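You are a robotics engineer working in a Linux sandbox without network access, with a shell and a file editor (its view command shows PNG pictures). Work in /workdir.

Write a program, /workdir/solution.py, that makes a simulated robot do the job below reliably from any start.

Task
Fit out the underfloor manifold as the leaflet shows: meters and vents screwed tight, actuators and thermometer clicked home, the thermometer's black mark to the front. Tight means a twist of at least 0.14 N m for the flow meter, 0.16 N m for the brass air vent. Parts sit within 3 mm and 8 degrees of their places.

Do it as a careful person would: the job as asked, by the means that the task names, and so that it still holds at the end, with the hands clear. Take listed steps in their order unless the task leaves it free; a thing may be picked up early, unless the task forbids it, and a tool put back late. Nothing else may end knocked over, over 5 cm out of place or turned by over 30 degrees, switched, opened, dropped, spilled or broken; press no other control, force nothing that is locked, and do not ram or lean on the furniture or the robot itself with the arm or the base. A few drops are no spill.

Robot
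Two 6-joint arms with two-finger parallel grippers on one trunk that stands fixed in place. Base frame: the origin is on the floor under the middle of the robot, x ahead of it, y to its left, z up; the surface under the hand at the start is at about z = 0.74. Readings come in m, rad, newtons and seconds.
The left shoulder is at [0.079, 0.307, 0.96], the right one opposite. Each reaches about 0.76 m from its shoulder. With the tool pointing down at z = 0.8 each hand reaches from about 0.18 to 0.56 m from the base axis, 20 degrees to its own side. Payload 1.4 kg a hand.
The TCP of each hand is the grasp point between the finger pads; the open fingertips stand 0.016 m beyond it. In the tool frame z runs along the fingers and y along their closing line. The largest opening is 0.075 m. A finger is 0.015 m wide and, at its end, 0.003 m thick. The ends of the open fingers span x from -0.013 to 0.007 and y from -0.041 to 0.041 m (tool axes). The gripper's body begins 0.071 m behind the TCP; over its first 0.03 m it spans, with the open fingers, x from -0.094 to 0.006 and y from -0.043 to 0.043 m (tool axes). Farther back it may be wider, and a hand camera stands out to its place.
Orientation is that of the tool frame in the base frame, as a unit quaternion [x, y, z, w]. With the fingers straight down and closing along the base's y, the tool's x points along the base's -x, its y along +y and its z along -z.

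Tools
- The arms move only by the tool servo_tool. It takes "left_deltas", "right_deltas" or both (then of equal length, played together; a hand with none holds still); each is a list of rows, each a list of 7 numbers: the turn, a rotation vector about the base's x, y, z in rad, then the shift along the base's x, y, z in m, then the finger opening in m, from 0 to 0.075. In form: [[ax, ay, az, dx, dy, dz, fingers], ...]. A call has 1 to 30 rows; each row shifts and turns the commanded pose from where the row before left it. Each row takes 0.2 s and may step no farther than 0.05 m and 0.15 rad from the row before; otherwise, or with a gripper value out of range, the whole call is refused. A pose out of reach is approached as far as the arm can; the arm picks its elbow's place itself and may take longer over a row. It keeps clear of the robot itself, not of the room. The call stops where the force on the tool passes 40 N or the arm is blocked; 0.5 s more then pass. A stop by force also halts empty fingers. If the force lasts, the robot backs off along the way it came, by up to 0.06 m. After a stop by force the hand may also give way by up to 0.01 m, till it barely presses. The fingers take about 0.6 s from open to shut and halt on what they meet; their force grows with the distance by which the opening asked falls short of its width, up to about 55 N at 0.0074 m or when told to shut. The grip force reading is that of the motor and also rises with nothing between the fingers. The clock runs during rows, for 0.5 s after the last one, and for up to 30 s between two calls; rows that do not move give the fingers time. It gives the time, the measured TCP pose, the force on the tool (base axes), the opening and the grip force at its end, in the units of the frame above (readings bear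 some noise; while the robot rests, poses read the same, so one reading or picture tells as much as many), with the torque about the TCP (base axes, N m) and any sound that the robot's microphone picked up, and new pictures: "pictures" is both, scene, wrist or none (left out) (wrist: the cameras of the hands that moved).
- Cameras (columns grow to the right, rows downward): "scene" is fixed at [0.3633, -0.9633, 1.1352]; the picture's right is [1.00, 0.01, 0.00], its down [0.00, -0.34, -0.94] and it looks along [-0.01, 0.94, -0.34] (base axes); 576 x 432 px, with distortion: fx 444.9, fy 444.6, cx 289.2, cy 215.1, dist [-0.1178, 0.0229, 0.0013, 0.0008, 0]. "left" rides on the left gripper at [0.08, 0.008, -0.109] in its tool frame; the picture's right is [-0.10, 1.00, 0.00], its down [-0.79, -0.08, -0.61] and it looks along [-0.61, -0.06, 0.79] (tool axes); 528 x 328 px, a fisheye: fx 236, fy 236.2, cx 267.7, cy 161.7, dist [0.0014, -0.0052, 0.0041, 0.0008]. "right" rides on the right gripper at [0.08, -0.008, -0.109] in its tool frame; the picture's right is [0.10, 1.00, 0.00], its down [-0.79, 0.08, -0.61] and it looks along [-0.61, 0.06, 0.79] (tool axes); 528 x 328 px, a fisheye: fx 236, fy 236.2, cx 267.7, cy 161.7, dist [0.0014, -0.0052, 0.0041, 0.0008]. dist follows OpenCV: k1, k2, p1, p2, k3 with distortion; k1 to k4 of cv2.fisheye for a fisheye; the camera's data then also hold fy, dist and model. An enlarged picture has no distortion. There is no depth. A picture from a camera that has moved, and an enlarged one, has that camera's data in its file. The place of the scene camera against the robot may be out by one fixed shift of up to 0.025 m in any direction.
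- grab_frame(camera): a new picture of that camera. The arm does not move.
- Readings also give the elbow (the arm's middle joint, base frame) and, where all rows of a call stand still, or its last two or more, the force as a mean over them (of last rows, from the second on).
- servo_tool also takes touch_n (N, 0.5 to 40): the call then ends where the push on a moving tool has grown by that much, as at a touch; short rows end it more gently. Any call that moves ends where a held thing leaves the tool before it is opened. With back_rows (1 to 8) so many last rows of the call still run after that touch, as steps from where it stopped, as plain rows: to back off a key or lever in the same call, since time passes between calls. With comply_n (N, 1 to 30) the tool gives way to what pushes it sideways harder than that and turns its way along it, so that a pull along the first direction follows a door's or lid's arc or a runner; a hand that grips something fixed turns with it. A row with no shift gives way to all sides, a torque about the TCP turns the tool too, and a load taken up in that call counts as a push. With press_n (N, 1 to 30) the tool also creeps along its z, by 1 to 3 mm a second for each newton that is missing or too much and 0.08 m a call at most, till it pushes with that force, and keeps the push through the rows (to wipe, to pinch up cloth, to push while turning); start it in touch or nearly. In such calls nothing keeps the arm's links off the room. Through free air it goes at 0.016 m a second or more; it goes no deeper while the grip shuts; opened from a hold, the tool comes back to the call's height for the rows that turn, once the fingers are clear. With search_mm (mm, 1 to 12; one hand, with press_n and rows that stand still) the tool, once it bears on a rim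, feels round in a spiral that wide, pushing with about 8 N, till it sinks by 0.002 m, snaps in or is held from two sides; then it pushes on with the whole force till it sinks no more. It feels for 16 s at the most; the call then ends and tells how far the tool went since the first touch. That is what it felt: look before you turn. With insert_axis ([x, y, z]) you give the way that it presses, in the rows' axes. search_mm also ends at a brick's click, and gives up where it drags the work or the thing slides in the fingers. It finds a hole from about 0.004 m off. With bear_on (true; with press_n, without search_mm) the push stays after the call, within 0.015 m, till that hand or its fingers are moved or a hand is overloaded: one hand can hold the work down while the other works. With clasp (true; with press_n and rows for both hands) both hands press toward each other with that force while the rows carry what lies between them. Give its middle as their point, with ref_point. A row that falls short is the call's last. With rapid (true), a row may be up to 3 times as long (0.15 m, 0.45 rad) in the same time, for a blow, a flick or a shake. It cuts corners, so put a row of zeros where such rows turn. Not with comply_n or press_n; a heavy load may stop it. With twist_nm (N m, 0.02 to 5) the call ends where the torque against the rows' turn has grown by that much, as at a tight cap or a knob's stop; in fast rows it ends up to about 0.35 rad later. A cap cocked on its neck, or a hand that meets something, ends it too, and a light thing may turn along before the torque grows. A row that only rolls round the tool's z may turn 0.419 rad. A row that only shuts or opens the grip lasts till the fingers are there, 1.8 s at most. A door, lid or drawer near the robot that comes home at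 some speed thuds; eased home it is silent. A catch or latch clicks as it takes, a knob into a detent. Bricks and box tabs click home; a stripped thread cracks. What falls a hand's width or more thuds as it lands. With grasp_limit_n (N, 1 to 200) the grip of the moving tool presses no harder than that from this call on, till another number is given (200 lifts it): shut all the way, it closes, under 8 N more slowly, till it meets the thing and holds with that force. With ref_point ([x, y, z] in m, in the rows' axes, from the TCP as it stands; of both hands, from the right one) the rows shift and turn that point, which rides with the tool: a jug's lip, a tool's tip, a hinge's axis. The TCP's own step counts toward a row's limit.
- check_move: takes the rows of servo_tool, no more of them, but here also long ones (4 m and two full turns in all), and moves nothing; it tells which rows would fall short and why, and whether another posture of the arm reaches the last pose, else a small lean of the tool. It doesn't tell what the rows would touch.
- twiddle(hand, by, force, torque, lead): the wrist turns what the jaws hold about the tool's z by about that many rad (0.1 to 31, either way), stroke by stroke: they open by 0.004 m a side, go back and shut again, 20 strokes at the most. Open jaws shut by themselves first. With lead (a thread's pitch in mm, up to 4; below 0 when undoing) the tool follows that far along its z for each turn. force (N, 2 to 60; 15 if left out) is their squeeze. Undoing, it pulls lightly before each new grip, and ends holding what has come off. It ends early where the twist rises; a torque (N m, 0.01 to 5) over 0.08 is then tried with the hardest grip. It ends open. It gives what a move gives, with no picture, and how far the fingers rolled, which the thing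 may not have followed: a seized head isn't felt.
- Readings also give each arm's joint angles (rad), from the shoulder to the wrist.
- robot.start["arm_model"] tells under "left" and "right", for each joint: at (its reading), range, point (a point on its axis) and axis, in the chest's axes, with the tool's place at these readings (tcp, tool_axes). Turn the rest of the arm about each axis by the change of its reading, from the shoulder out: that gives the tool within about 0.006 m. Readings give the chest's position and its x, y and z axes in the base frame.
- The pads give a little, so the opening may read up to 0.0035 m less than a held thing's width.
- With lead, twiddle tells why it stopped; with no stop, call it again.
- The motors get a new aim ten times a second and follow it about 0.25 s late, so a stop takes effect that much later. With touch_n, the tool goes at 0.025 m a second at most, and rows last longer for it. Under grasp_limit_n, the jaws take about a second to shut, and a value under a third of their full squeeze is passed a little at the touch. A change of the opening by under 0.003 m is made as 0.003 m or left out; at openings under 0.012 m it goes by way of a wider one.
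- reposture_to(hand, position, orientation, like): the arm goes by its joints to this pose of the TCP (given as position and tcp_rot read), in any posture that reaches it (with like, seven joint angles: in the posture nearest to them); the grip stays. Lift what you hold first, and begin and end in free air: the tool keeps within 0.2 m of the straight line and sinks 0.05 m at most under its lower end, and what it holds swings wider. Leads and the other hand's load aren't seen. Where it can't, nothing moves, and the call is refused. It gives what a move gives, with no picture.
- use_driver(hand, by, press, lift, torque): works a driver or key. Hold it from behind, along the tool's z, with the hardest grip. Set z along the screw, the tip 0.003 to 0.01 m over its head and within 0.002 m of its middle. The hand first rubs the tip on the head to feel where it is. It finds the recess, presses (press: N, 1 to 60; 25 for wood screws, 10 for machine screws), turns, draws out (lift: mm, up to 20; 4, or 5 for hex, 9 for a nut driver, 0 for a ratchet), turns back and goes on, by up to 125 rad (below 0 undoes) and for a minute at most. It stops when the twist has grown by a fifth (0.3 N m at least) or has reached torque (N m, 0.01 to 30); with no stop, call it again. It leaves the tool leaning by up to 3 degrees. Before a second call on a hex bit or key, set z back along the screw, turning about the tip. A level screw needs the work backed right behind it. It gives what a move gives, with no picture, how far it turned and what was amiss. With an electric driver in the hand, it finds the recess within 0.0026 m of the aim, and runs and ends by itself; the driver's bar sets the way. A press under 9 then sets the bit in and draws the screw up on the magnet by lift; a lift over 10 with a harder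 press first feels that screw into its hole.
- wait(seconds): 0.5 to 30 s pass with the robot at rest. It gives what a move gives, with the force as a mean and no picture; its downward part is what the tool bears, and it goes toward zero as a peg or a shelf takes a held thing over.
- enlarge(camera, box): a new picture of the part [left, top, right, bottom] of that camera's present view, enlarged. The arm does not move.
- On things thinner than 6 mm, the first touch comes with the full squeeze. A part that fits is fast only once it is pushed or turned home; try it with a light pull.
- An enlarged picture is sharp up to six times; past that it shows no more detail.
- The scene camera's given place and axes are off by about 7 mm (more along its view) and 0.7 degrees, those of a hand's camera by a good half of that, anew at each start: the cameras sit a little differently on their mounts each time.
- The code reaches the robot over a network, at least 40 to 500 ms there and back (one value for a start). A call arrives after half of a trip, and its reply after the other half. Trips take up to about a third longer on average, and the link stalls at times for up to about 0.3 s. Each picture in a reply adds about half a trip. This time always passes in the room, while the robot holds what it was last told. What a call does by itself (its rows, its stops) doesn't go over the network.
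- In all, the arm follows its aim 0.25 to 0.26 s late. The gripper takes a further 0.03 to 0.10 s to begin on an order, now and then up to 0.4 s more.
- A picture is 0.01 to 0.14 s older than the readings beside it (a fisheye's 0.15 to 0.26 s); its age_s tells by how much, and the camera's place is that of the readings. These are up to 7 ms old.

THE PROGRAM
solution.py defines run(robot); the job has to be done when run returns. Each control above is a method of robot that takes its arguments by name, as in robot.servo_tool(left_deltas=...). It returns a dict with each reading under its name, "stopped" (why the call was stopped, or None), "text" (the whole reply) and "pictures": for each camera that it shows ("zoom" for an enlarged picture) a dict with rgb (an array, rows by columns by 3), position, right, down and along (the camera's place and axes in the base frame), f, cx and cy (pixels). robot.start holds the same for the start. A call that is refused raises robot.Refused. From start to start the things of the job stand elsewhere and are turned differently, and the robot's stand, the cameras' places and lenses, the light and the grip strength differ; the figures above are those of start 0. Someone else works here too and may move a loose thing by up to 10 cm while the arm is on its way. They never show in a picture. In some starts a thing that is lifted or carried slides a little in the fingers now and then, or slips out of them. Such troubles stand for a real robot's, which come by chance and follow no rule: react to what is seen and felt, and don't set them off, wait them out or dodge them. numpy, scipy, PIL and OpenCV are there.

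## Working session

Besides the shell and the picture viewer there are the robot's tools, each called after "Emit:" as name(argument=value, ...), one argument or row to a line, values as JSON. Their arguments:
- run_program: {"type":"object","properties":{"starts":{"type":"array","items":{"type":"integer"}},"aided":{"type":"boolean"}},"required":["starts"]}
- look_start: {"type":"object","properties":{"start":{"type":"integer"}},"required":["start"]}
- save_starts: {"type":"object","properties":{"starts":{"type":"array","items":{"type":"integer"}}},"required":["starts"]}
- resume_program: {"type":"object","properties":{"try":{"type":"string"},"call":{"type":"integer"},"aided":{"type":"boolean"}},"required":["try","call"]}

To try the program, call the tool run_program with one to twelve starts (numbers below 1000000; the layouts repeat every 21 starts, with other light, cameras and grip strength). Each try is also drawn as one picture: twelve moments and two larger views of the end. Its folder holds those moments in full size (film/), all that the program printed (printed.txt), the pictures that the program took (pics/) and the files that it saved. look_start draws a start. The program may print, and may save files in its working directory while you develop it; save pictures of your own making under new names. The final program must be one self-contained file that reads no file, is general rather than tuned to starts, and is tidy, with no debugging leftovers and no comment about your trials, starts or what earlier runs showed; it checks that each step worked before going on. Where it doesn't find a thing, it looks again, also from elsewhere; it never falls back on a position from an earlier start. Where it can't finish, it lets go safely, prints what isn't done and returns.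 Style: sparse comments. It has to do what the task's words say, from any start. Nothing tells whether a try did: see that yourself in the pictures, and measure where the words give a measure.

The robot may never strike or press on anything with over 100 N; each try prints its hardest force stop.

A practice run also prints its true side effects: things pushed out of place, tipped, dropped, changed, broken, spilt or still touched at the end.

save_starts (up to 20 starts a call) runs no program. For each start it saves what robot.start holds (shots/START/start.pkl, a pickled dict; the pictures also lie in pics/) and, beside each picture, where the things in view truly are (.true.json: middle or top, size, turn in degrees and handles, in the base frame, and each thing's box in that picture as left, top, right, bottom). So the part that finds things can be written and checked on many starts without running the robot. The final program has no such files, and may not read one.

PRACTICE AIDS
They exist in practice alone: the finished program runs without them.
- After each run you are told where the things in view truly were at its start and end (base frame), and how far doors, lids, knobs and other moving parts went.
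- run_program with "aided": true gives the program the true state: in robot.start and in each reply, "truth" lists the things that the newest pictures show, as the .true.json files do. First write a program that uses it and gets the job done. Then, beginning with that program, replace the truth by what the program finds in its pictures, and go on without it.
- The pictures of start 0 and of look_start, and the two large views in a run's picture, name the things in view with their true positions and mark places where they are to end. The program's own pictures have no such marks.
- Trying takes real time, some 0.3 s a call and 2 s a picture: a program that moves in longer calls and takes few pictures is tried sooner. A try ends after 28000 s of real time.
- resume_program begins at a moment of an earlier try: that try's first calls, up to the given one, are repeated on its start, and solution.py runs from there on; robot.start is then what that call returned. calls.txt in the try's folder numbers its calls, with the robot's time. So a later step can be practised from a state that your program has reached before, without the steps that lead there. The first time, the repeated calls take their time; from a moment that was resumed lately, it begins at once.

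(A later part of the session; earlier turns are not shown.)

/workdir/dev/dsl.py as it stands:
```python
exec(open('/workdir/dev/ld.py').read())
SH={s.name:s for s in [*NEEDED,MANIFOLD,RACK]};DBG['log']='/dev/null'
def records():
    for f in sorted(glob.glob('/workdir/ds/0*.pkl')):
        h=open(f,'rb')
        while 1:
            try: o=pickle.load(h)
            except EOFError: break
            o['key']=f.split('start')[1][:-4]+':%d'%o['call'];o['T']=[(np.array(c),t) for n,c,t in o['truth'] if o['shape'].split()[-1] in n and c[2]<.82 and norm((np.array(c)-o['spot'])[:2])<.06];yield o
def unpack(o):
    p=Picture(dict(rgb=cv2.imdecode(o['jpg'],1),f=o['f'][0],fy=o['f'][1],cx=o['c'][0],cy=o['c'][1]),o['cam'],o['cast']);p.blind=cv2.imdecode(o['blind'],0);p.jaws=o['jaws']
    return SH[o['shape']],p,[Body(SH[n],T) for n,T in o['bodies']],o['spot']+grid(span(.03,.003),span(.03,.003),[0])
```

```bash
cd /workdir && cat src/70_fitter.py
```

```text
# ---------------------------------------------------------------- handling parts

class Handler(Worker):
    GRIP = 25

    def __init__(self, robot):
        super().__init__(robot)
        self.planner = Planner(self.bench, self.arms)

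    def confirm(self, arm, part):
        """Looks at the part and its surroundings from close by."""
        picture = arm.look()
        self.track(arm, picture)
        if part.holder and part.holder is self.bench.rack:
            self.see_rack(arm, picture)
        self.take_stock(arm, picture, 0.2)
        if part not in self.bench.parts:
            raise Trouble(f"the {part.shape.name} has moved")
        picture = arm.zoom(part.middle, 0.055)
        if self.observe(arm, part, picture):
            if part.keyed:
                self.read_dial(part, picture)
        elif picture.sees(part.middle + circle(part.shape.radius, 12), [b for b in self.bench.bodies if b is not part]).mean() > 0.5:
            self.bench.parts.remove(part)
            raise Trouble(f"the {part.shape.name} is not where it was")

    def read_dial(self, part, picture):
        """Finds how the thermometer is turned, by its coloured arcs and then by its mark."""
        others, poses = [body for body in self.bench.bodies if body is not part], part.pose @ SPINS
        poses = poses[np.argsort(-tint_scores(part, picture, others, poses, 1))[:5]]
        trials = [fit(Body(part.shape, where), [picture], others, leeway((0, 0, 8), (0.2,) * 3, where[:3, :3]), widths=(5, 3, 1.6, 1)) for where in poses]
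        part.pose = max(trials, key=lambda trial: trial.score).pose

    def pick(self, arm, part, onward):
        planner = self.planner
        for _ in range(3):
            source, before = planner.source(part), part.pose
            costs, tools, widths = planner.options(arm, part, source)
            best = np.argmin(costs + onward)
            if np.isinf(costs[best] + onward[best]):
                break
            arm.opening = min(arm.WIDE, widths[best] + 0.03)
            self.travel(arm, arm.aloft(tools[best], part.middle[2] + part.shape.size + 0.035))
            self.confirm(arm, part)
            tool, gap = part.pose @ inv(before) @ tools[best], widths[best] + PLAY
            if norm((part.pose - before)[:3, 3]) < 0.02 and planner.awkwardness(arm, tool[None], gap, source.lift, part) < costs[best] + 1.5:
                return self.take(arm, part, tool, widths[best])
        raise Trouble(f"the {part.shape.name} is hard to get at")

    def reach(self, arm, tool, gap, height):
        """Brings the open fingers straight down to the pose from this much higher."""
        arm.opening = min(arm.WIDE, gap / arm.GAP_SCALE)
        self.travel(arm, arm.aloft(tool, tool[2, 3] + height, 2 * MM))
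        arm.feel(shifted(tool, 4 * MM * Z), 0.01, 8 * MM)
        if arm.feel(tool, 4 * MM) > 2.5 * MM:
            raise Trouble("the fingers met something on their way down")

    def take(self, arm, part, tool, width):
        loose = not part.holder and part.middle[2] < TABLE + 0.06
        self.reach(arm, tool, width + PLAY, 0.04)
        arm.grasp(width, self.GRIP)
        arm.hold(part)
        if loose and (shift := self.planner.way_out(arm)).any():
            arm.move(shifted(arm.goal, shift + 5 * MM * Z), 5 * MM)
        arm.rise(arm.tool[2, 3] + 0.04)
        if not self.see_grip(arm, arm.zoom(part.middle, 0.05)):
            raise Trouble(f"the {part.shape.name} is askew in the fingers")

    def see_grip(self, arm, picture, within=np.pi):
        """Measures how the part sits in the fingers, where it may have slid or swung round."""
        part, axes = arm.held, arm.tool[:3, :3]
        others = [body for body in self.bench.bodies if body is not part]
        result = search(part, [picture], others, leeway((0.7, 3, 0.7), (2, 0.5, 2), axes))
        for angle in np.arange(12) * 30 * DEG if result.score < 0.46 else ():
            trial = Body(part.shape, swung(part.pose, angle * axes[:, 1], carry(arm.tool, PINCH)))
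            trial = search(trial, [picture], others, leeway((4, 12, 4), (5, 1.5, 5), axes))
            if trial.score > result.score + (0.06 if angle else 0.02):
                result = trial
        if result.score < 0.35:
            return False
        swing, part.pose = np.arccos(np.clip(part.pose[:3, 2] @ result.pose[:3, 2], -1, 1)), result.pose
        if part.shape is THERMOMETER:
            self.read_dial(part, picture)
        arm.grip = inv(arm.tool) @ part.pose
        if swing > within:
            raise Trouble(f"the {part.shape.name} has slid in the fingers")
        return True

    def put_down(self, arm, tool):
        bench, part, planned = self.bench, arm.held, tool @ arm.grip
        self.travel(arm, arm.aloft(tool, tool[2, 3] + 0.03))
        picture = arm.look()
        self.track(arm, picture)
        self.take_stock(arm, picture, 0.15)
        if bench.elbow_room(bench.floor(part.middle[None]), [part]) < 0.03:
            raise Trouble("something has been put on the free spot")
        self.see_grip(arm, arm.zoom(part.middle, 0.05), 8 * DEG)
        held = tool @ arm.grip
        tool = shifted(swung(tool, np.cross(held[:3, 2], planned[:3, 2]), held[:3, 3]), (planned - held)[:3, 3])
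        arm.feel(shifted(tool, 4 * MM * Z), 0.01, 8 * MM)
        arm.feel(tool, 3 * MM, 5 * MM)
        arm.release(PLAY)
        if part.pose[2, 2] > 0.85:
            part.pose = pose(bench.floor(part.pose[None, :3, 3])[0])
        else:
            part.pose = bench.lay(part, part.middle + Z, part.shape.tilts[1] if part.pose[2, 2] > -0.85 else np.pi)
            bench.may_lie.add(part.shape)
        arm.rise(arm.tool[2, 3] + 0.05)
        self.confirm(arm, part)

    def coax(self, part):
        """Slides the part with the shut fingers while it lies too far off or too hemmed in for a good grip."""
        for _ in range(3):
            arm, tools = self.planner.nudge(part)
            if not arm:
                return
            before, arm.opening = part.middle, 0
            self.travel(arm, arm.aloft(tools[0], tools[0, 2, 3] + 0.045, 2 * MM))
            self.confirm(arm, part)
            if norm(part.middle - before) > 5 * MM:
                continue
            tools = shifted(tools, part.middle - before)
            arm.feel(shifted(tools[0], 0.012 * Z), 0.01, 8 * MM)
            arm.feel(tools[0], 3 * MM, 5 * MM)
            arm.follow(np.vstack([line(a, b, 4 * MM) for a, b in zip(tools, tools[1:])]))
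            part.pose = shifted(part.pose, (carry(tools[-1], TIP) - carry(tools[0], TIP)) * (1, 1, 0))
            arm.rise(arm.tool[2, 3] + 0.045)
            self.confirm(arm, part)

    def fetch(self, part, goals):
        """Gets the part into a hand, by way of stop-overs if need be, in a grip that suits one of the goals."""
        for _ in range(5):
            if part.holder in self.arms:
                arm, places = part.holder, goals + self.planner.refuges(part.holder)
            else:
                part.mishaps += 1
                self.coax(part)
                arm, onward, places = self.planner.route(part, goals)
                self.pick(arm, part, onward)
                part.mishaps = 0
            place, tool = self.planner.destination(arm, places)
            if place in goals:
                return arm, tool
            self.put_down(arm, tool)
        raise Trouble(f"the {part.shape.name} could not be turned the right way up")

    def unload(self):
        for arm in self.arms:
            if arm.held:
                self.put_down(arm, self.planner.destination(arm, self.planner.refuges(arm))[1])

    def set_aside(self, part, shunned=()):
        self.put_down(*self.fetch(part, self.planner.stands(part, self.planner.spots(part, shunned))))


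# ---------------------------------------------------------------- the job

@dataclass(eq=False)
class Seat:
    """A part's place on the manifold; entry and rest are the heights over it where the part first engages and where it sits loose."""
    shape: Shape
    home: np.ndarray
    entry: float
    rest: float
    part: Body = None
    done: bool = False


def leaflet():
    steps = [(METER, [(x, 48, 102) for x in LOOPS], 8, 5), (VENT, [(146.1, -48, 77), (146.1, 48, 102)], 8, 5),
             (COLLAR, [(x, 48, 126) for x in LOOPS], 42, 0), (THERMOMETER, [(-138, 48, 102.7)], 17.3, 5),
             (RING, [(x, -48, 83) for x in LOOPS], 20.5, 0), (ACTUATOR, [(x, -48, 100.2) for x in LOOPS], 3, 1)]
    return [Seat(shape, np.array(home) * MM, entry * MM, rest * MM) for shape, homes, entry, rest in steps for home in homes]


class Fitter(Handler):
    ATTEMPTS = 12
    HANDY = np.array([0.425, 0.05, TABLE])
    RUN_DOWN = {METER: 40, VENT: 23}  # grips that slip before a thread can strip
    TIGHT = 0.33, 0.27, 0.23  # twists to reach with each new grip; they include 0.05 N m of the wrist's friction
    RIM = MANIFOLD.edges[np.isclose(MANIFOLD.edges[:, 2], 18 * MM), :3]

    def __init__(self, robot):
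        super().__init__(robot)
        self.seats, self.troubled = leaflet(), False

    def look_round(self):
        for arm in self.arms:
            self.find_manifold(arm)
            self.scan(arm, self.half(arm), 4)
        if not self.bench.rack:
            self.survey(10)
        if not self.bench.rack:
            raise Trouble("the rack is not to be seen")

    def can_slide(self, shift):
        """Whether table and rack allow the manifold this shift."""
        bench, rim = self.bench, carry(self.bench.manifold.pose, self.RIM)
        way = np.vstack(rim + np.linspace(0, shift, 8)[:, None])
        return (shift[0] <= 0 and bench.rack.distance(way, 1).min() >= min(0.03, bench.rack.distance(rim, 1).min())
                and np.percentile(bench.inland(rim + shift), 15) > -0.02)

    def handy_shift(self):
        """The shift that brings the manifold within easy reach of both arms."""
        shifts = grid(span(0.22, 0.01), span(0.1, 0.01), [0])
        strain = (norm((self.bench.manifold.pose[:3, 3] + shifts - self.HANDY) * (1, 0.55, 0)) / 0.03) ** 2
        shifts = shifts[np.argsort(strain + 12 * norm(shifts) + 0.8 * shifts.any(1))]
        return next(shift for shift in shifts if not shift.any() or self.can_slide(shift))

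    def obstacles(self, shift):
        """The loose parts that the sliding manifold would meet, and the room that it sweeps."""
        bench = self.bench
        swept = [Body(MANIFOLD, shifted(bench.manifold.pose, s)) for s in np.linspace(0, shift, 4)]
        return [part for part in bench.loose if any(body.covers(part.middle, part.shape.radius + 0.02) for body in swept[1:])
                and swept[-1].distance(part.middle[None], 0) < swept[0].distance(part.middle[None], 0) - MM], swept

    def slide(self, remaining):
        """Clears the way and slides the manifold until no shift remains."""
        self.unload()
        for _ in range(20):
            shift = remaining()
            if norm(shift) < 0.02:
                return
            in_way, swept = self.obstacles(shift)
            if in_way:
                self.set_aside(self.easiest(in_way), swept)
            else:
                self.pull(shift)

    def draw_near(self):
        self.slide(self.handy_shift)

    def accessible(self, part):
        return self.planner.ease(part) < 12 or self.planner.nudge(part)[0]

    def blocker(self, part):
        """A loose part that keeps the hands away from this one."""
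        bench, everything = self.bench, self.bench.parts
        near = sorted((p for p in bench.loose if 0 < norm(p.middle - part.middle) < 0.25), key=lambda p: norm(p.middle - part.middle))
        for count, neighbour in enumerate(near[:4], 1):
            bench.parts = [p for p in everything if p not in near[:count]]
            free = self.accessible(part)
            bench.parts = everything
            if free:
                return neighbour

    def way_round(self, part):
        """The least shift of the manifold that lets a hand get at the part."""
        bench, home = self.bench, self.bench.manifold.pose
        shifts = [shift for shift in grid((0, -0.04, -0.08), span(0.24, 0.06), [0]) if shift.any() and self.can_slide(shift)]
        for shift in sorted(shifts, key=lambda shift: norm(shift) + 0.03 * len(self.obstacles(shift)[0])):
            if part not in self.obstacles(shift)[0]:
                bench.move(bench.manifold, shifted(home, shift - 0.015 * unit(shift)))
                free = self.accessible(part)
                bench.move(bench.manifold, home)
                if free:
                    return shift
        return np.zeros(3)

    def make_way(self, part):
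        manifold = self.bench.manifold
        if neighbour := self.blocker(part):
            self.set_aside(neighbour, [Body(block_shape(-200, 200, -150, 150, -50, 50), pose(part.middle))])
        elif manifold.covers(part.middle, 0.2) and not manifold.covers(part.middle):
            target = manifold.pose[:3, 3] + self.way_round(part)
            self.slide(lambda: target - manifold.pose[:3, 3])

    def pull(self, shift):
        """Slides the manifold by the valve that best keeps it square to the robot, or by what has been fitted on that."""
        where, valves = self.bench.manifold.pose, np.array([(x, -48, 97) for x in LOOPS]) * MM
        turns = np.cross(valves @ where[:3, :3].T, shift)[:, 2] / 0.025
        point, width, part = carry(where, valves[np.argmin(np.abs(turns) + 0.5 * np.abs(wrap(heading(where[:3, 1]) + turns)))]), 20.7 * MM, None
        for seat in self.seats:
            if seat.done and norm((seat.part.middle - point)[:2]) < 0.01:
                part, width, point = seat.part, 2 * seat.shape.radius, carry(seat.part.pose, Z * seat.shape.holds[-1])
        arm, tool = self.planner.handle(point, width + PLAY, shift, part)
        arm.opening = width + 0.03
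        self.travel(arm, arm.aloft(tool, tool[2, 3] + 0.05))
        self.orient(arm)
        tool = self.bench.manifold.pose @ inv(where) @ tool
        self.reach(arm, tool, width + PLAY, 0.035)
        arm.grasp(width, 45)
        arm.feel(shifted(tool, shift), 0.012, 0.1, unit(shift), until=lambda: norm(arm.force) > 32)
        arm.relax()
        self.calibration.move_manifold(shifted(self.bench.manifold.pose, (arm.tool - tool)[:3, 3]), 0.004, 0.1)
        self.bench.move(self.bench.manifold, self.calibration.manifold)
        arm.release(0.02)
        arm.rise(arm.tool[2, 3] + 0.09)
        self.orient(arm)

    def gather(self):
        """Brings out what lies behind the manifold while that is still low."""
        self.unload()
        manifold = self.bench.manifold
        for arm in self.arms:
            if self.missing():
                self.scan(arm, carry(manifold.pose, grid(span(0.24, 0.03), np.arange(0.11, 0.36, 0.03), [0.01])), 3)
        self.survey(6)
        rear = Body(block_shape(-235, 235, -200, 200, 0, 1), manifold.pose @ pose((0, 0.26, 0)))
        while behind := [part for part in self.bench.loose if rear.covers(part.middle)]:
            self.set_aside(self.easiest(behind), [rear])

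    def easiest(self, parts, goal=None):
        planner = self.planner
        onward = planner.costs(parts[0], goal) if goal else 0
        starts = [planner.costs(part, planner.source(part)) for part in parts]
        return parts[np.argmin([min((start + onward).min(), start.min() + 15, 40) + 4 * part.mishaps - 3 * part.middle[1]
                                for part, start in zip(parts, starts)])]

    def place(self, seat, part):
        return Place(self.bench.manifold.pose @ pose(seat.home) @ SPINS[:1 if part.keyed else None], seat.entry + 0.016, True)

    def over(self, arm, seat, height):
        """The tool's pose that holds its part upright at this height over the seat."""
        held, home = arm.held.pose, self.bench.manifold.pose @ pose(seat.home + Z * height)
        if seat.shape is THERMOMETER and abs(self.twist(arm.held)) < 20 * DEG:
            return home @ inv(arm.grip)
        return shifted(swung(arm.tool, np.cross(held[:3, 2], Z), held[:3, 3]), (home - held)[:3, 3])

    def twist(self, part):
        return heading((inv(self.bench.manifold.pose) @ part.pose)[:3, 0])

    def offset(self, seat, part):
        return carry(inv(self.bench.manifold.pose), part.pose[:3, 3]) - seat.home

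    def sight(self, arm, seat):
        """One picture of the seat and the held part, so that the arm's errors drop out between them."""
        picture = arm.zoom(carry(self.bench.manifold.pose, seat.home + Z * (0.008 + seat.entry / 2)), 0.075)
        if not self.track(arm, picture):
            self.orient(arm)
            arm.restate(picture)
        if not self.see_grip(arm, picture, 8 * DEG):
            raise Trouble(f"the {seat.shape.name} is askew in the fingers")

    def centred(self, arm, seat):
        """A look that the calibration does not keep: a hand that bears on something is bent more than it reads."""
        calibration = self.calibration
        kept = calibration.state.copy(), calibration.covariance
        self.sight(arm, seat)
        off = self.offset(seat, arm.held)
        calibration.state, calibration.covariance = kept
        self.bench.move(self.bench.manifold, calibration.manifold)
        arm.locate()
        return norm(off[:2]) < 2 * MM and off[2] < seat.rest + 1.5 * MM

    def insert(self, arm, seat, tool):
        part, step = arm.held, 2.5 * MM
        slack = (6 if part.shape in (COLLAR, RING) else 1.5) * MM  # a sleeve slides down the last bit by itself
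        self.travel(arm, arm.aloft(tool, tool[2, 3] + seat.entry + 0.022))
        for probe in np.r_[np.zeros((3, 3)), circle(1.2 * MM, 4), circle(2.2 * MM, 6)]:
            self.sight(arm, seat)
            arm.move(nudged(arm.goal, twist_between(arm.tool, self.over(arm, seat, seat.entry + 0.016))), 0.008)
            arm.feel(shifted(self.over(arm, seat, seat.entry + 7 * MM), probe), 3 * MM)
            self.sight(arm, seat)
            target = shifted(self.over(arm, seat, seat.rest), probe)
            if arm.feel(shifted(target, Z * max(0, seat.entry - seat.rest - 6 * MM)), step) < 1.5 * MM:
                arm.feel(target, 4 * MM)
            if self.offset(seat, part)[2] < seat.rest + slack and (seat.entry > 5 * MM or self.centred(arm, seat)):
                arm.release()
                seat.part = part
                return arm.rise(arm.tool[2, 3] + 0.04)
            arm.relax()
        raise Trouble(f"the {part.shape.name} does not go in")

    def inspect(self, arm, seat, height=0):
        """Checks that the part stands square in its seat, no higher than this over its home."""
        bench, part = self.bench, seat.part
        part.holder, picture = None, arm.zoom(part.middle, 0.075)
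        if not self.track(arm, picture):
            self.orient(arm)
            arm.restate(picture)
        part.pose = bench.manifold.pose @ pose(seat.home + Z * height, about(Z, self.twist(part)))
        result = search(part, [picture], bench.bodies, leeway((2, 2, 0), (1, 1, 3)))
        if result.score < 0.4:
            seat.part = None
            bench.parts.remove(part)
            raise Trouble(f"the {part.shape.name} has not stayed in its seat")
        part.pose = result.pose
        if part.keyed:
            self.read_dial(part, picture)
        off, slack = self.offset(seat, part), max(2.5 * MM, (seat.entry - height) / 2 if height else 0)
        square = part.pose[2, 2] > np.cos(6 * DEG) and not (part.keyed and abs(self.twist(part)) > 5 * DEG)
        if not (square and -3 * MM < off[2] < height + slack and norm(off[:2]) < 3 * MM):
            seat.part = None
            raise Trouble(f"the {part.shape.name} does not sit right")
        part.pose = bench.manifold.pose @ pose(seat.home + Z * np.clip(off[2], 0, height), about(Z, self.twist(part)))
        part.attach(bench.manifold)

    def screw(self, seat):
        """Turns the part down stroke by stroke, bearing on it until the thread has taken."""
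        part = seat.part
        arm, stroke = self.planner.stroke(part)
        width, at, turned, wanted = 2 * part.shape.radius, len(stroke) // 2, 0, iter(self.TIGHT)
        stroke, arm.opening = shifted(stroke, -part.pose[:3, 3]), width + 0.02

        def tools():
            return shifted(stroke, part.pose[:3, 3] - Z * min(self.offset(seat, part)[2], seat.rest * turned / 18))

        self.travel(arm, arm.aloft(tools()[at], tools()[at, 2, 3] + 0.05))
        self.orient(arm)
        self.inspect(arm, seat, seat.rest)
        self.reach(arm, tools()[at], width + PLAY, 0.04)
        while turned < 38:
            arm.follow(tools()[at::-1])
            arm.grasp(width, self.RUN_DOWN[part.shape])
            for chunk in np.array_split(np.arange(1, len(stroke) - 1), max(1, len(stroke) // 7)):
                arm.follow(shifted(tools()[chunk], -3.5 * MM * Z * (turned < 4)))
                at, turned = chunk[-1], turned + len(chunk) * TURN_STEP
                if arm.torque[2] > 0.15:
                    break
            if arm.torque[2] > 0.15 and self.tighten(arm, tools()[at + 1]) > next(wanted, self.TIGHT[-1]):
                arm.release(PLAY)
                arm.relax()
                arm.rise(arm.tool[2, 3] + 0.05)
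                return self.inspect(arm, seat)
            arm.release(0.8 * PLAY)
        raise Trouble(f"the {part.shape.name} does not come tight")

    def tighten(self, arm, end):
        """Turns on by degrees with the hardest grip, and returns the twist that was kept up."""
        arm.set_gap(0, grasp_limit_n=200)
        twists = [arm.torque[2]]
        for tool in line(arm.goal, end, 0.01, DEG):
            if min(twists[-2:]) > self.TIGHT[0]:
                return min(twists[-2:])
            arm.follow([tool])
            twists.append(arm.torque[2])
        return np.median(twists[-5:])

    def clicked(self):
        return any(arm.clicks for arm in self.arms)

    def press(self, seat):
        """Pushes on the part's top with the fingertips until it clicks."""
        part = seat.part
        arm, tool = self.planner.handle(carry(part.pose, Z * (part.shape.height + 9 * MM)), 8 * MM, part=part)
        arm.opening = 0.06
        self.travel(arm, shifted(tool, 0.025 * Z))
        self.orient(arm)
        self.inspect(arm, seat, seat.rest)
        tool = shifted(tool, carry(part.pose, Z * part.shape.height) - carry(tool, TIP + 5 * MM * X))
        arm.set_gap(8 * MM)
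        arm.move(shifted(tool, 0.016 * Z))
        arm.feel(tool, 5 * MM)
        arm.feel(shifted(tool, -0.015 * Z), 2 * MM, 0.05, until=lambda: self.clicked() or arm.force[2] > 35)
        arm.relax()
        arm.opening = 0.06
        arm.rise(arm.tool[2, 3] + 0.03)
        self.inspect(arm, seat, 0 if self.clicked() else seat.rest)
        if not self.clicked():
            raise Trouble(f"the {part.shape.name} has not clicked")

    def spare(self, shape):
        """The parts of this kind that are still to be fitted; where none is known, it looks for them."""
        def known():
            return [part for part in self.bench.of(shape) if all(part is not seat.part for seat in self.seats)]

        if all(part.mishaps > 2 for part in known()):
            self.survey(8, [shape])
        if not known():
            self.bench.may_lie.add(shape)
            raise Trouble(f"no {shape.name} is to be found")
        return [part for part in known() if part.holder in self.arms] or known()

    def fit_out(self, seat):
        if not seat.part:
            parts = self.spare(seat.shape)
            parts = [part for part in parts if norm(self.offset(seat, part)) < seat.entry + 0.012] or parts
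            part = self.easiest(parts, self.place(seat, parts[0]))
            if part.holder not in self.arms:
                self.unload()
            if part.mishaps and not part.holder and not self.accessible(part):
                self.make_way(part)
            arm, tool = self.fetch(part, [self.place(seat, part)])
            for each in self.arms:
                each.clicks = 0
            self.insert(arm, seat, tool)
            self.inspect(arm, seat, seat.rest)
        if seat.shape in (METER, VENT):
            self.screw(seat)
        if seat.shape in (THERMOMETER, ACTUATOR) and not self.clicked():
            self.press(seat)
        seat.done = True

    def back_off(self):
        arm, bench = self.active, self.bench
        if arm.held and arm.gap < 5 * MM:
            bench.may_lie.add(arm.held.shape)
            bench.parts.remove(arm.held)
            arm.held = None
        if not arm.held and arm.opening == 0:
            arm.release(PLAY)
        arm.relax()
        arm.rise(min(arm.tool[2, 3] + 0.06, TABLE + 0.25))

    def look_again(self):
        arm, bench = self.active, self.bench
        spot = arm.tool[:3, 3] * (1, 1, 0) + Z * TABLE
        if self.disoriented:
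            self.find_manifold(arm)
        if arm.held and not self.see_grip(arm, arm.zoom(arm.held.middle, 0.05)):
            bench.may_lie.add(arm.held.shape)
            self.unload()
        if bench.manifold and self.missing():
            self.scan(arm, spot + grid(span(0.15, 0.03), span(0.15, 0.03), [0.01]), 3)

    def persist(self, step, *arguments):
        """Tries the step until it works. After trouble, it first gets the hand clear and looks at how things stand."""
        self.planner.failures = []
        for attempt in range(self.ATTEMPTS):
            try:
                if self.troubled:
                    self.back_off()
                if attempt:
                    self.look_again()
                step(*arguments)
                self.troubled = False
                break
            except (Trouble, ValueError, IndexError) as trouble:
                print(f"Setback: {trouble}.")
                self.troubled = True
                self.planner.failures.append(self.active.tool)
        return not self.troubled

    def work(self):
        if self.persist(self.look_round):
            self.persist(self.draw_near)
            self.persist(self.gather)
            for seat in self.seats:
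                if norm(self.handy_shift()) > 0.06:
                    self.persist(self.draw_near)
                if not self.persist(self.fit_out, seat):
                    break

    def withdraw(self):
        self.unload()
        for arm in self.arms:
            self.park(arm)


def run(robot):
    fitter = Fitter(robot)
    fitter.work()
    fitter.persist(fitter.withdraw)
    left = [seat.shape.name for seat in fitter.seats if not seat.done]
    print("Not done: " + ", ".join(left) + "." if left else "The manifold is fitted out.")
```

```bash
cd /workdir && cat dev/ds5.py; cat dev/e7.py; cat dev/dd.sh; cat dev/mk.sh; nproc
```

```text
exec(open('/workdir/dev/dsl.py').read())
import collections
if len(sys.argv)>1:
    k=int(sys.argv[1]);f=open('/workdir/ds/q%d.res'%k,'wb');R=list(records());rng=np.random.default_rng(0);R=[R[i] for i in rng.permutation(len(R))];n=collections.Counter();Q=[]
    for o in R:
        g=o['g']=o['shape'],(o['key'].split(':')[0],*np.round(min(o['T'],key=lambda t:norm(t[0]-o['spot']))[0]*100).astype(int).tolist()) if o['T'] else (o['ok'],);n[g]+=1
        if n[g]<=(300 if not o['T'] else 10 if 'meter' in g[0][-6:] and 'flow' in g[0] else 40): Q.append(o)
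    Q.sort(key=lambda o:not(o['T'] or o['ok']))
    for o in Q[k::2]:
        sh,p,ot,sp=unpack(o);t=time.process_time();r=rummage(sh,p,ot,sp);t=time.process_time()-t;h=hunt(sh,p,ot,sp,sh.tilts);b=Body(sh,h.pose)
        pickle.dump((o['key'],o['g'],o['ok'],not(h.score<(.42 if b.upright else .49) or h.colour<.7 or h.count<30),r and (round(np.degrees(np.arccos(r.pose[2,2]))),mm(Body(sh,r.pose).middle,0)),t,spill(b,p)),f);f.flush()
else:
    G=collections.defaultdict(list)
    for f in glob.glob('/workdir/ds/q*.res'):
        h=open(f,'rb')
        while 1:
            try: r=pickle.load(h);G[r[1]].append(r)
            except Exception: break
    for g,v in sorted(G.items(),key=str):
        c=[sum(bool(x[i]) for x in v) for i in(2,3,4)]
        if len(g[1])==1 or min(c)<.6*len(v): print(g,len(v),'old,hunt,rummage',c,'t%.1f'%np.mean([x[5] for x in v]),[(x[0],x[3],x[4],round(x[6],2)) for x in v if x[3] or x[4]][:6] if len(g[1])==1 and g!=('actuator',(True,)) else '')
_rng=np.random.default_rng(START);_dropped=[];_due=[False];DROP=dict(p=1.0)
_take=Handler.take
def _take2(s,arm,part,*a):
    _take(s,arm,part,*a);seat=next((x for x in s.seats if not x.done),None)
    _due[0]=DROP.get('seat') is not None and DROP['seat'] not in _dropped
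Handler.take=_take2
_send=Arm.send
def _send2(arm,rows,**k):
    if _due[0] and arm.held and len(rows)>6:
        _due[0]=False;_dropped.append(DROP['seat']);n=int(_rng.integers(1,min(16,int(.8*len(rows)))));name=arm.held.shape.name
        R=[[*map(float,r),0. if i<n else min(.075,arm.gap+.01)] for i,r in enumerate(rows[:n+2])]
        arm.read(arm.call('servo_tool',**{arm.name+'_deltas':R}));arm.aim=arm.reading
        dlog('* DROP',name,'row',n,'of',len(rows),'at',mm(arm.held.middle,0));arm.call('wait',seconds=2)
        r=arm.call('grab_frame',camera='scene');P=arm.held.middle*(1,1,0)+Z*.78
        dlog('* TRUTH',[mm(t['centre'],0) for t in r.get('truth',[]) if name.split()[-1] in t['name'] and t['centre'][2]<.825]);scene(arm.robot,P,.15)
        return _send(arm,[np.zeros(6)]*4)
    return _send(arm,rows,**k)
Arm.send=_send2
print=lambda *a,**k: k and __import__('builtins').print(*a,**k)
def _work(F):
    if all(F.persist(step) for step in (F.look_round,F.draw_near,F.gather)):
        for i,seat in enumerate(F.seats):
            if seat.shape is COLLAR and not F.seats[i-6].done or seat.shape is ACTUATOR and not F.seats[i-4].done: continue
            DROP['seat']=None
            if norm(F.handy_shift())>.06: F.persist(F.draw_near)
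            DROP['seat']=seat
            if not F.persist(F.fit_out,seat): dlog('* FAILED',i,seat.shape.name);DROP['seat']=None;F.persist(F.unload)
    __import__('builtins').print('failed',[i for i,s in enumerate(F.seats) if not s.done])
Fitter.work=_work;Fitter.ATTEMPTS=7
_wrap(Planner, 'shove', after=lambda r, s, p: r[0] and '* shove %s %s %s' % (_pt(p), _tl(r[0], r[1][0]), mm(r[1][-1,:3,3]-r[1][0,:3,3], 0)))

_wrap(Fitter, 'way_round', after=lambda r, s, p: '* way_round %s %s' % (_pt(p), mm(r, 0)))
_wrap(Fitter, 'blocker', after=lambda r, s, p: '* blocker %s %s' % (_pt(p), r and _pt(r)))
#!/bin/bash
cd /workdir; printf "%s\n" "$@" | xargs -P2 -I{} sh -c 'timeout 570 python dev/dry.py {} 2>&1 | tail -4 | uniq | cut -c1-170'
#!/bin/bash
cd /workdir; cat src/*.py dev/hooks.py "$@" dev/tail.py > solution.py; python -m py_compile solution.py && wc -l solution.py
2
```

```bash
cd /workdir && cat src/65_planner.py src/50_arm.py
```

```text
# ---------------------------------------------------------------- choosing grips and routes

PLAY = 14 * MM
TURN_STEP = 8 * DEG


def pinching(point, R):
    return pose(point - R @ PINCH, R)


@lru_cache(None)
def grips(shape, keyed):
    """Triples of the width between the fingers, the tool's poses in the part's frame, and a cost."""
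    found = []
    for heights, step, cost in ((shape.holds, 7.5, 0), (shape.makeshifts, 15, 4)):
        leans, c = np.arange(-180, 180, step) * DEG, shape.cylinders
        for height in heights:
            R, radius = attitude(0, leans), c[(c[:, 2] <= height) & (c[:, 3] >= height), 4].max()
            deeper = np.clip(radius - 13 * MM, 0, 6 * MM) * np.sin(leans) ** 4
            holds = pinching(Z * height + R[..., 2] * deeper[:, None], R)
            holds = holds[[shape.distance(carry(hold, FINGER_CLOUD + Y * radius)).min() > -MM for hold in holds]]
            found.append((2 * radius, np.vstack(SPINS[:, None] @ holds) if keyed else holds, cost))
    if shape is not THERMOMETER:
        R = about(X, np.array([-90, 90]) * DEG)
        found.append((shape.height, pinching(shape.middle + R @ Z * 4 * MM * (shape is ACTUATOR), R), 0 if shape is ACTUATOR else 4))
    return found


def flank(part, side):
    """The point on that side of the part where a fingertip can push it."""
    top = carry(part.pose, part.shape.edges[:, :3])[:, 2].max()
    points = [*part.middle[:2], top - (11 if part.shape is METER else 9) * MM] + np.outer(np.arange(0.05, 0, -MM), side)
    return points[np.argmin(part.distance(points, 1).clip(0))]


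def likenesses(shape, poses):
    """The poses in which a round part looks the same as in the given ones."""
    turns = SPINS
    if shape in (COLLAR, RING) and poses[0, 2, 2] < 0.5:
        turns = np.r_[SPINS, swung(SPINS, np.pi * X, shape.middle)]
    return (poses[:, None] @ turns).reshape(-1, 4, 4)


@dataclass(eq=False)
class Place:
    """The poses in which a part may be left somewhere, and how far it has to move straight up to come free."""
    poses: np.ndarray
    lift: float = 10 * MM
    snug: bool = False
    risk: np.ndarray = 0.0
    departure: object = None
    remaining: float = 0.0


class Planner:
    REGRIP = 4

    def __init__(self, bench, arms):
        self.bench, self.arms, self.failures = bench, arms, []

    def awkwardness(self, arm, tools, gap, lift=0, part=None, focus=None):
        """A cost for each tool pose, infinite where it is out of reach or too near to something."""
        flat, costs, cloud = tools.reshape(-1, 4, 4), np.full(tools.shape[:-2], np.inf), hand_cloud(gap)
        index = np.flatnonzero((flat[:, 2, 2] < -0.2) & (np.abs(flat[:, 2, 1]) < 0.45))
        if len(index):
            joints, room = arm.calibration.joints(arm, flat[index])
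            room = np.minimum(room, arm.room(shifted(flat[index], Z * lift)))
            index, joints, room = (values[room > 2 * MM] for values in (index, joints, room))
        if not len(index):
            return costs
        poses = flat[index]
        clear = np.minimum(*(self.bench.clearance(shifted(poses, Z * up), cloud, [part], 0.015) for up in (0, 0.025)))
        cost = (np.interp(room / MM, (2, 6, 15), (5, 1, 0)) + np.interp(clear / MM, (1.5, 4, 8, 15), (6, 1.5, 0.5, 0))
                + 100 * self.bench.trespass(poses, cloud) + 8 * poses[:, 2, 1] ** 2 + 0.15 * norm(joints[:, 4:]) ** 2
                + (poses[:, 2, 0] + 0.25) ** 2)
        for tool in self.failures:
            cost += (norm((poses - tool)[:, :3, 3]) < 0.1) & ((poses * tool)[:, :3, :3].sum((1, 2)) > 2.75)
        if focus is not None:
            eyes = carry(poses, arm.mount[:3, 3]) + Z * lift
            cost += 1.5 * np.any([body.hides(eyes, focus, 0) for body in self.bench.bodies if body is not part], 0)
        costs.flat[index] = np.where(clear > 1.5 * MM, cost, np.inf)
        return costs

    def effort(self, arm, tools, gap, part, place):
        """At a snug place the camera has to see the part's foot, so the hand must not lean over it."""
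        costs = self.awkwardness(arm, tools, gap, place.lift, part, place.poses[0, :3, 3] + Z * place.lift)
        return costs + place.snug * np.interp(tools[..., 2, 0], (-0.1, 0.1, 0.4), (0, 2, 60)) + np.c_[place.risk]

    def options(self, arm, part, place):
        """For each grip on the part at this place: the least cost, the tool's pose that has it, and the width."""
        found = []
        for width, holds, cost in grips(part.shape, part.keyed):
            tools = place.poses[:, None] @ holds
            costs = cost + self.effort(arm, tools, width + PLAY, part, place)
            found.append((costs.min(0), tools[costs.argmin(0), np.arange(len(holds))], np.full(len(holds), width)))
        return [np.concatenate(column) for column in zip(*found)]

    def costs(self, part, place):
        return np.array([self.options(arm, part, place)[0] for arm in self.arms])

    def source(self, part):
        poses = part.pose[None]
        return Place(poses if part.keyed else likenesses(part.shape, poses), (25 if part.holder else 10) * MM, bool(part.holder))

    def spots(self, part, shunned=()):
        """A few free spots on the table, handy for one arm or for both."""
        bench, found = self.bench, []
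        cells = bench.CELLS[::3, ::3].reshape(-1, 3)
        cells = cells[bench.inland(cells) > 0.055]
        room = np.min([bench.elbow_room(cells, [part])] + [body.distance(cells, 1) - 0.025 for body in shunned], 0)
        ease = np.minimum(room, 0.09) + 0.5 * np.minimum(bench.inland(cells), 0.1) - 0.03 * norm(cells - part.middle)
        strains = [np.abs(norm((cells - arm.base)[:, :2]) - 0.33).clip(0.03) for arm in self.arms]
        for strain in 2 * strains + [np.maximum(*strains)]:
            merit = np.where(room > 0.04, ease - 0.3 * strain, -np.inf)
            if np.isfinite(merit).any():
                found.append(cells[np.argmax(merit)])
                room[norm(cells - found[-1]) < 0.06] = 0
        return found

    def stands(self, part, spots):
        """Places to stand the part up. One that lay may be let go a little tilted, and then rocks upright."""
        poses = SPINS
        if not part.upright:
            tilted = SPINS @ part.shape.resting(20 * DEG, 0)
            poses = np.r_[SPINS, tilted, tilted @ SPINS[12]]
        risk = 0 if part.shape in (COLLAR, RING, ACTUATOR) else 15
        return [Place(shifted(poses, spot), risk=risk + 25 * (1 - poses[:, 2, 2]), departure=Place(shifted(SPINS, spot))) for spot in spots]

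    def stopovers(self, part):
        """Places for a change of grip. A part that stands on its head is let go where it topples onto its side."""
        shape, spots, inverted = part.shape, self.spots(part), part.pose[2, 2] < -0.7

        def place(tilt, yaw, spot):
            return Place(likenesses(shape, shifted(shape.resting(tilt, yaw), spot)[None]))

        stops = self.stands(part, spots) + [place(np.pi, 0, spot) for spot in spots if inverted]
        if not part.upright:
            for spot, yaw in itertools.product(spots[:2] + spots[4:], np.arange(0, 360, 45) * DEG):
                lying = place(shape.tilts[1], yaw, spot)
                stops.append(replace(place(shape.tilts[1] + 15 * DEG, yaw, spot), departure=lying) if inverted else lying)
        return stops

    def refuges(self, arm):
        """Places for the held part, the last of them just over the table however it sits in the fingers."""
        tools = pose(R=attitude(*grid(np.arange(0, 360, 30) * DEG, np.arange(-10, 45, 5) * DEG).T))
        tools[:, 2, 3] = 2.5 * MM - carry(tools, arm.cloud)[..., 2].min(1)
        poses = tools @ arm.grip
        return ([replace(stop, remaining=20) for stop in self.stopovers(arm.held)]
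                + [Place(shifted(poses, spot), risk=-8 * poses[:, 2, 2], remaining=55) for spot in self.spots(arm.held)])

    def route(self, part, goals):
        """The arm to pick the part up, the further cost for each grip, and the places where it may go next."""
        start, places = self.costs(part, self.source(part)), list(goals)
        onward = np.min([self.costs(part, goal) for goal in goals] + [np.inf + start], 0)
        if (start + onward).min() > start.min() + onward.min() + self.REGRIP + 1 or np.isinf(onward.min()):
            stops = self.stopovers(part)
            arrive = [self.costs(part, stop) for stop in stops]
            depart = [self.costs(part, stop.departure) if stop.departure else costs for stop, costs in zip(stops, arrive)]
            for stop, arriving, departing in 3 * list(zip(stops, arrive, depart)):
                stop.remaining = self.REGRIP + (departing + onward).min()
                onward = np.minimum(onward, arriving + stop.remaining)
            places += stops
        if np.isinf(start + onward).all():
            raise Trouble(f"there is no way to get at the {part.shape.name}")
        which = (start + onward).min(1).argmin()
        return self.arms[which], onward[which], places

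    def destination(self, arm, places):
        """The best of the places for the part as it is held, and the tool's pose there."""
        choices = []
        for place in places:
            tools = place.poses @ inv(arm.grip)
            costs = place.remaining + self.effort(arm, tools[:, None], arm.gap + 0.6 * PLAY, arm.held, place)
            choices.append((costs.min(), place, tools[costs.argmin()]))
        cost, place, tool = min(choices, key=lambda choice: choice[0], default=(np.inf, None, None))
        if np.isinf(cost):
            raise Trouble(f"the {arm.held.shape.name} sits awkwardly in the fingers")
        return place, tool

    def ease(self, part, shift=np.zeros(3)):
        """The cost of the best grip on the part if it lay so much farther on."""
        source = self.source(part)
        return self.costs(part, replace(source, poses=shifted(source.poses, shift))).min()

    def rake(self, part):
        """The arm and the tool's poses that drag a far part to where it is easier to grip, if that is worth it.

        With the hand rolled on its side, the camera no longer keeps it from leaning far out.
        """
        best = min(self.ease(part) - 1.5, 25), None, None
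        for arm, roll in itertools.product(self.arms, (-90 * DEG, 90 * DEG)):
            out = (part.middle - arm.base) * (1, 1, 0)
            if part.holder or best[0] < 0 or norm(out) < 0.6:
                continue
            drags = -np.outer(np.arange(-0.02, 0.17, 0.01), unit(out))
            R = attitude(heading(out), np.arange(20, 64) * DEG) @ about(Z, roll)
            tools = pose((flank(part, unit(out)) + drags)[:, None] - R @ TIP, R)
            reached = arm.room(tools) > 4 * MM
            tools = tools[np.arange(len(drags)), reached.argmax(1)]
            clear = np.minimum.accumulate(self.bench.clearance(tools, hand_cloud(0), [part]) * reached.any(1))[2:]
            costs = [min(30, self.ease(part, drag)) if room > 3 * MM else 30 for drag, room in zip(drags[2:], clear)]
            total = np.convolve([30, *costs, 30], (0.2, 0.6, 0.2), "valid") + 5 * norm(drags[2:]) + np.interp(clear / MM, (3, 4, 12), (99, 2, 0))
            if total.min() < best[0]:
                best = total.min(), arm, tools[:total.argmin() + 3]
        return best[1:]

    def shove(self, part):
        """The arm and the tool's poses that push a hemmed-in part out to where it can be gripped."""
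        bench, outline, cloud = self.bench, part.shape.edges[:, :3], hand_cloud(0)
        best = min(self.ease(part) - 4, 30), None, None
        yaw, lean, roll = grid(np.arange(0, 360, 30) * DEG, np.arange(-30, 65, 15) * DEG, span(40, 20) * DEG).T
        R = attitude(yaw, lean) @ about(X, roll)
        for way in circle(1, 16) if best[0] > 5 and not part.holder else ():
            drags = np.outer(np.arange(0, 0.19, 0.015), way)
            room, inland = bench.clearance(shifted(part.pose, drags + 2 * MM * Z), outline, [part]), bench.inland(part.middle + drags)
            drags = drags[np.minimum.accumulate((room > min(0, room[0]) - 1.5 * MM) & (inland >= min(0.05, inland[0])))]
            tools, pushes = pose(flank(part, -way) - 0.015 * way - R @ TIP, R), []
            for arm in self.arms if len(drags) > 2 else ():
                starts = tools[arm.room(tools) > 4 * MM]
                clear = np.minimum(*(bench.clearance(shifted(starts, Z * up), cloud) for up in (0, 0.025)))
                for tool in starts[np.argsort(-clear)[:min(12, (clear > 2.5 * MM).sum())]]:
                    path = shifted(tool, drags)
                    clear = np.minimum.accumulate(np.minimum(bench.clearance(path, cloud, [part]), arm.room(path)))
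                    pushes.append((np.interp(clear / MM, (2, 2.5, 10), (99, 4, 0)) + 100 * bench.trespass(path, cloud), arm, path))
            for end in range(2, len(drags) * bool(pushes), 2):
                costs, arm, path = min(pushes, key=lambda push: push[0][end])
                total = costs[end] + 30 * norm(drags[end])
                if total < best[0]:
                    best = min(best, (total + self.ease(part, drags[end - 1]), arm, path[:end + 1]), key=lambda choice: choice[0])
        return best[1:]

    def nudge(self, part):
        arm, tools = self.rake(part)
        return (arm, tools) if arm else self.shove(part)

    def way_out(self, arm):
        """The level shift after which the held part can be lifted without catching under anything."""
        shifts = np.vstack([circle(radius, 12) for radius in np.arange(0, 0.05, 0.01)])[11:]
        steps = [(0.5, 6)] + [(1, up) for up in range(6, 80, 12)]
        clear = [self.bench.clearance(shifted(arm.tool, share * shifts + up * MM * Z), arm.cloud, [arm.held], 4 * MM) for share, up in steps]
        return shifts[np.argmax(np.min(clear, 0) - 0.1 * norm(shifts))]

    def stroke(self, part):
        """The arm and the tool's poses for the longest clockwise turn of an upright part."""
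        point, best = carry(part.pose, Z * part.shape.holds[0]), (3, None, None)
        for arm, lean in itertools.product(self.arms, np.arange(0, 50, 5) * DEG):
            tools = pinching(point, attitude(heading(point - arm.base) - span(120 * DEG, TURN_STEP), lean))
            clear = self.bench.clearance(tools, hand_cloud(2 * part.shape.radius + PLAY), [part, self.bench.manifold])
            free = (arm.room(tools) > 7 * MM) & (arm.room(shifted(tools, 0.04 * Z)) > 4 * MM) & (clear > 6 * MM)
            free &= self.bench.clearance(tools, PALM_CLOUD, [part]) > 6 * MM
            free &= self.bench.trespass(tools, arm.cloud) < 5 * MM
            bounds = np.flatnonzero(np.diff(np.r_[False, free, False]))
            for first, last in bounds.reshape(-1, 2):
                if last - first - 5 * lean > best[0]:
                    best = last - first - 5 * lean, arm, tools[first:last]
        if not best[1]:
            raise Trouble(f"there is no room to turn the {part.shape.name}")
        return best[1:]

    def handle(self, point, gap, shift=np.zeros(3), part=None):
        """The arm and the tool's pose for taking hold at a point and shifting it, best along the fingers."""
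        tools = pinching(point, attitude(*grid(np.arange(0, 360, 15) * DEG, np.arange(0, 55, 5) * DEG).T))
        costs = np.array([self.awkwardness(arm, tools, gap, 0.03, part)
                          + np.interp(arm.room(shifted(tools, shift)), (0, 0.02), (20, 0)) for arm in self.arms])
        which, best = np.unravel_index(np.argmin(costs - 3 * np.abs(tools[:, :3, 2] @ unit(shift))), costs.shape)
        return self.arms[which], tools[best]


# ---------------------------------------------------------------- one arm

class Trouble(Exception):
    """A step did not go as planned."""


class Arm:
    """Moves and looks in true coordinates, as far as the calibration knows them."""

    LASH = np.array([0.0006, 0, 0, 0, 0.0013, 0.0012])
    WIDE, GAP_SCALE = 0.075, 1.043

    def __init__(self, robot, name, calibration):
        self.robot, self.name, self.calibration = robot, name, calibration
        self.side = 1 if name == "left" else -1
        self.base = np.array([0.06, 0.3 * self.side, 0.96])
        self.lash, self.q, self.opening = np.zeros(6), None, self.WIDE
        self.held, self.grip, self.clicks = None, None, 0
        self.read(robot.start)
        self.aim = self.reading
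        self.lens = robot.start["pictures"][name]
        self.mount = inv(self.reading) @ camera_pose(self.lens)
        self.cast = colour_cast(self.lens, self.reading, self.gap)

    def call(self, name, **arguments):
        try:
            reply = getattr(self.robot, name)(**arguments)
        except self.robot.Refused as refusal:
            raise Trouble(f"the robot refused: {refusal}")
        self.clicks += bool(re.search("heard:.*(snap|click)", reply["text"]))
        return reply

    def read(self, reply):
        angles = reply[self.name + "_joint angles"]
        q = np.array([-self.side * angles[0], angles[1], angles[3], angles[4],
                      self.side * (angles[5] - np.pi / 2), -self.side * angles[6]])
        if self.q is not None:
            change = np.where(np.abs(q - self.q) > 0.0015, q - self.q, 0)
            self.lash = np.clip(self.lash - change, -self.LASH, self.LASH)
            self.calibration.forget_play(self.name, change)
        self.q, self.reply = q, reply
        self.reading = pose(reply[self.name + "_position"], forward(self.base, q)[0][:3, :3])
        self.gap = reply[self.name + "_finger_gap"] * self.GAP_SCALE
        mean = self.name + "_mean force"
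        self.force = np.array(reply[mean if mean in reply["text"] else self.name + "_contact_force"])
        self.torque = np.array(reply[self.name + "_torque"])
        self.locate()

    def locate(self):
        self.tool = self.calibration.error(self) @ self.reading
        if self.held:
            self.held.pose = self.tool @ self.grip

    @property
    def camera(self):
        return self.tool @ self.calibration.mount(self)

    def as_read(self, targets):
        return forward(self.base, self.calibration.joints(self, targets)[0])[0]

    def room(self, targets):
        return self.calibration.joints(self, targets)[1]

    def aloft(self, T, height, spare=4 * MM):
        """The nearest pose in reach that is over T at this height or more, leaning out and drawn in as needed."""
        out = unit((T[:3, 3] - self.base) * (1, 1, 0))
        lean, pull = grid(np.linspace(0, 1.1, 20) ** 2, np.linspace(0, 0.55, 16) ** 2).T
        poses = pose([*T[:2, 3], max(height, T[2, 3])] - np.outer(pull, out), about(np.cross(out, Z), lean) @ T[:3, :3])
        return poses[np.argmin(lean + 8 * pull + 10 * (self.room(poses) < spare))]

    def sweep(self, corners):
        """Poses along the way through the corners that is straight for the joints, slower toward its ends."""
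        q = inverse(self.base, np.array(corners))[0]
        poses = forward(self.base, np.vstack([np.linspace(a, b, 60) for a, b in zip(q, q[1:])]))[0]
        turns = norm(unrot(poses[1:, :3, :3] @ poses[:-1, :3, :3].swapaxes(1, 2)))
        rows = np.cumsum(np.maximum(norm(np.diff(poses[:, :3, 3], axis=0)) / 0.036, turns / 0.13))
        count = int(rows[-1]) + 2
        speeds = np.minimum(1, 0.5 * np.minimum(np.arange(1, count + 1), np.arange(count, 0, -1)))
        return poses[1:][np.searchsorted(rows, np.cumsum(speeds) / speeds.sum() * rows[-1] - 1e-9)]

    def send(self, rows, **options):
        for first in range(0, len(rows), 30):
            chunk = [[*map(float, row), float(self.opening)] for row in rows[first:first + 30]]
            self.read(self.call("servo_tool", **{self.name + "_deltas": chunk}, **options))
            for row in chunk:
                self.aim = nudged(self.aim, np.array(row[:6]))
            halted = self.reply["stopped"] or "out of reach" in self.reply["text"]
            if halted:
                self.aim = self.reading
                if self.held:
                    self.read(self.call("wait", seconds=1))
            if self.held and self.gap < 5 * MM:
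                raise Trouble(f"the {self.held.shape.name} slipped out of the fingers")
            if halted:
                return False
        return True

    def stride(self, twist, rows):
        rows = max(rows, int(max(norm(twist[:3]) / 0.148, norm(twist[3:]) / 0.048)) + 1)
        return self.send([twist / rows] * rows)

    def follow(self, targets, rest=0, **options):
        rows, aim = [], self.aim
        for target in self.as_read(np.array(targets)):
            for step in line(aim, target, 0.048, 0.148):
                rows.append(twist_between(aim, step))
                aim = step
        return self.send(rows + [np.zeros(6)] * rest, **options)

    @property
    def goal(self):
        return self.calibration.error(self) @ self.aim

    def move(self, target, step=0.02, **options):
        return self.follow(line(self.goal, target, step), **options)

    def feel(self, target, step, lead=6 * MM, way=-Z, until=lambda: False):
        """Goes along `way` to the target in even steps, steering by where the tool or the foot of its load really is.

        It gives up where the command has run ahead of the tool by `lead`, or by a little more while nothing is felt,
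        and returns the distance that is left.
        """
        point = self.grip[:3, 3] if self.held else PINCH
        for _ in range(50):
            off, turn = carry(target, point) - carry(self.tool, point), twist_between(self.tool, target)[:3]
            left, ahead = off @ way, (self.aim - self.reading)[:3, 3] @ way
            if left < 0.15 * step or ahead > lead + 2.5 * MM * (self.force @ way > -4) or until():
                break
            turn *= 0.6 * max(0, 1 - 0.7 * DEG / (norm(turn) + 1e-9))
            shift = 0.6 * (off - left * way) + way * min(left + 0.1 * step, step) - np.cross(turn, self.tool[:3, :3] @ point)
            if not self.stride(np.r_[turn, shift], 2):
                break
        return (carry(target, point) - carry(self.tool, point)) @ way

    def set_gap(self, opening, **options):
        self.opening = float(np.clip(opening, 0, self.WIDE))
        self.send([np.zeros(6)] * 2, **options)

    def grasp(self, width, force):
        opening = self.opening
        self.set_gap(0, grasp_limit_n=force)
        if abs(self.gap - width) > 3.5 * MM:
            self.set_gap(opening)
            raise Trouble("the fingers did not close on the part as expected")

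    def hold(self, part):
        """Notes the part as held, squared up between the fingers."""
        grip = inv(self.tool) @ part.pose
        endwise = abs(grip[1, 2]) > 0.7
        grip = swung(grip, np.cross(grip[:3, 2], unit(grip[:3, 2] * (Y if endwise else 1 - Y))), PINCH)
        if part.shape in (COLLAR, RING) and grip[:3, 2] @ attitude(0, 25 * DEG)[2] < 0:
            grip = grip @ swung(np.eye(4), np.pi * X, part.shape.middle)
        if not endwise and part.shape is not THERMOMETER:
            grip[:3, 0], grip[:3, 1] = np.cross(Y, grip[:3, 2]), Y
        self.held, self.grip, part.holder = part, shifted(grip, -Y * carry(grip, part.shape.middle)), self
        self.locate()

    def release(self, play=8 * MM):
        if self.held:
            self.held.holder, self.held = None, None
        self.set_gap((self.gap + play) / self.GAP_SCALE)

    def relax(self):
        """Takes the command back to where the tool is, so that it no longer presses."""
        self.stride(twist_between(self.aim, self.reading), 3)

    def rise(self, height):
        """Lifts the tool to this height, leaning no more than its reach requires."""
        start = self.goal
        if start[2, 3] < height:
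            self.follow([self.aloft(start, z, 2 * MM) for z in np.linspace(start[2, 3], height, int((height - start[2, 3]) / 0.012) + 2)[1:]])

    @property
    def cloud(self):
        hand = hand_cloud(max(self.gap, self.opening * self.GAP_SCALE))
        return np.r_[hand, carry(self.grip, self.held.shape.edges[::3, :3])] if self.held else hand

    @property
    def berth(self):
        turned = about(Z, self.side * 60 * DEG)
        return pose(self.base + turned @ (0.3, 0, 0.07), turned @ attitude(0, 15 * DEG))

    def lookouts(self):
        swing, out, up, lean, turn = grid(np.arange(-70, 50, 19) * DEG * self.side, np.arange(0.22, 0.6, 0.08), (0.03, 0.13),
                                          np.arange(0, 50, 15) * DEG, span(50, 50) * DEG).T
        poses = pose(self.base + np.c_[out * np.cos(swing), out * np.sin(swing), up], attitude(swing + turn, lean))
        return poses[(self.room(poses) > 0.012) & (poses[:, 0, 3] > 0.24)]

    def picture(self, take, masked=True):
        """Pictures are older than their readings, so one taken while the arm still creeps is taken again."""
        for _ in range(3):
            data, before = take(), self.reading
            self.reading = camera_pose(data) @ inv(self.mount)
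            creep = twist_between(before, self.reading)
            if norm(creep[3:]) < 0.25 * MM and norm(creep[:3]) < 0.1 * DEG:
                break
        self.calibration.forget_play(self.name, np.full(6, 0.02))
        self.locate()
        picture = Picture(data, self.camera, self.cast)
        if masked:
            picture.mask_hand(self.tool, self.gap, 0.6 * MM + 2 * self.calibration.finger_doubt(self))
        return picture

    def restate(self, picture):
        picture.camera, picture.jaws = self.camera, (inv(self.tool), picture.jaws[1])

    def look(self):
        return self.picture(lambda: self.call("grab_frame", camera=self.name)["pictures"][self.name])

    def zoom(self, point, radius, masked=True):
        """An enlarged picture of a ball round the point."""
        whole = Picture(self.lens, self.camera)
        half = np.clip(whole.f[0] * radius / norm(point - whole.eye), 36, 120)
        pixel = np.clip(whole.project(point), half, whole.size - half)
        box = [int(v) for v in (*(pixel - half), *(pixel + half))]
        return self.picture(lambda: self.call("enlarge", camera=self.name, box=box)["pictures"]["zoom"], masked)
```

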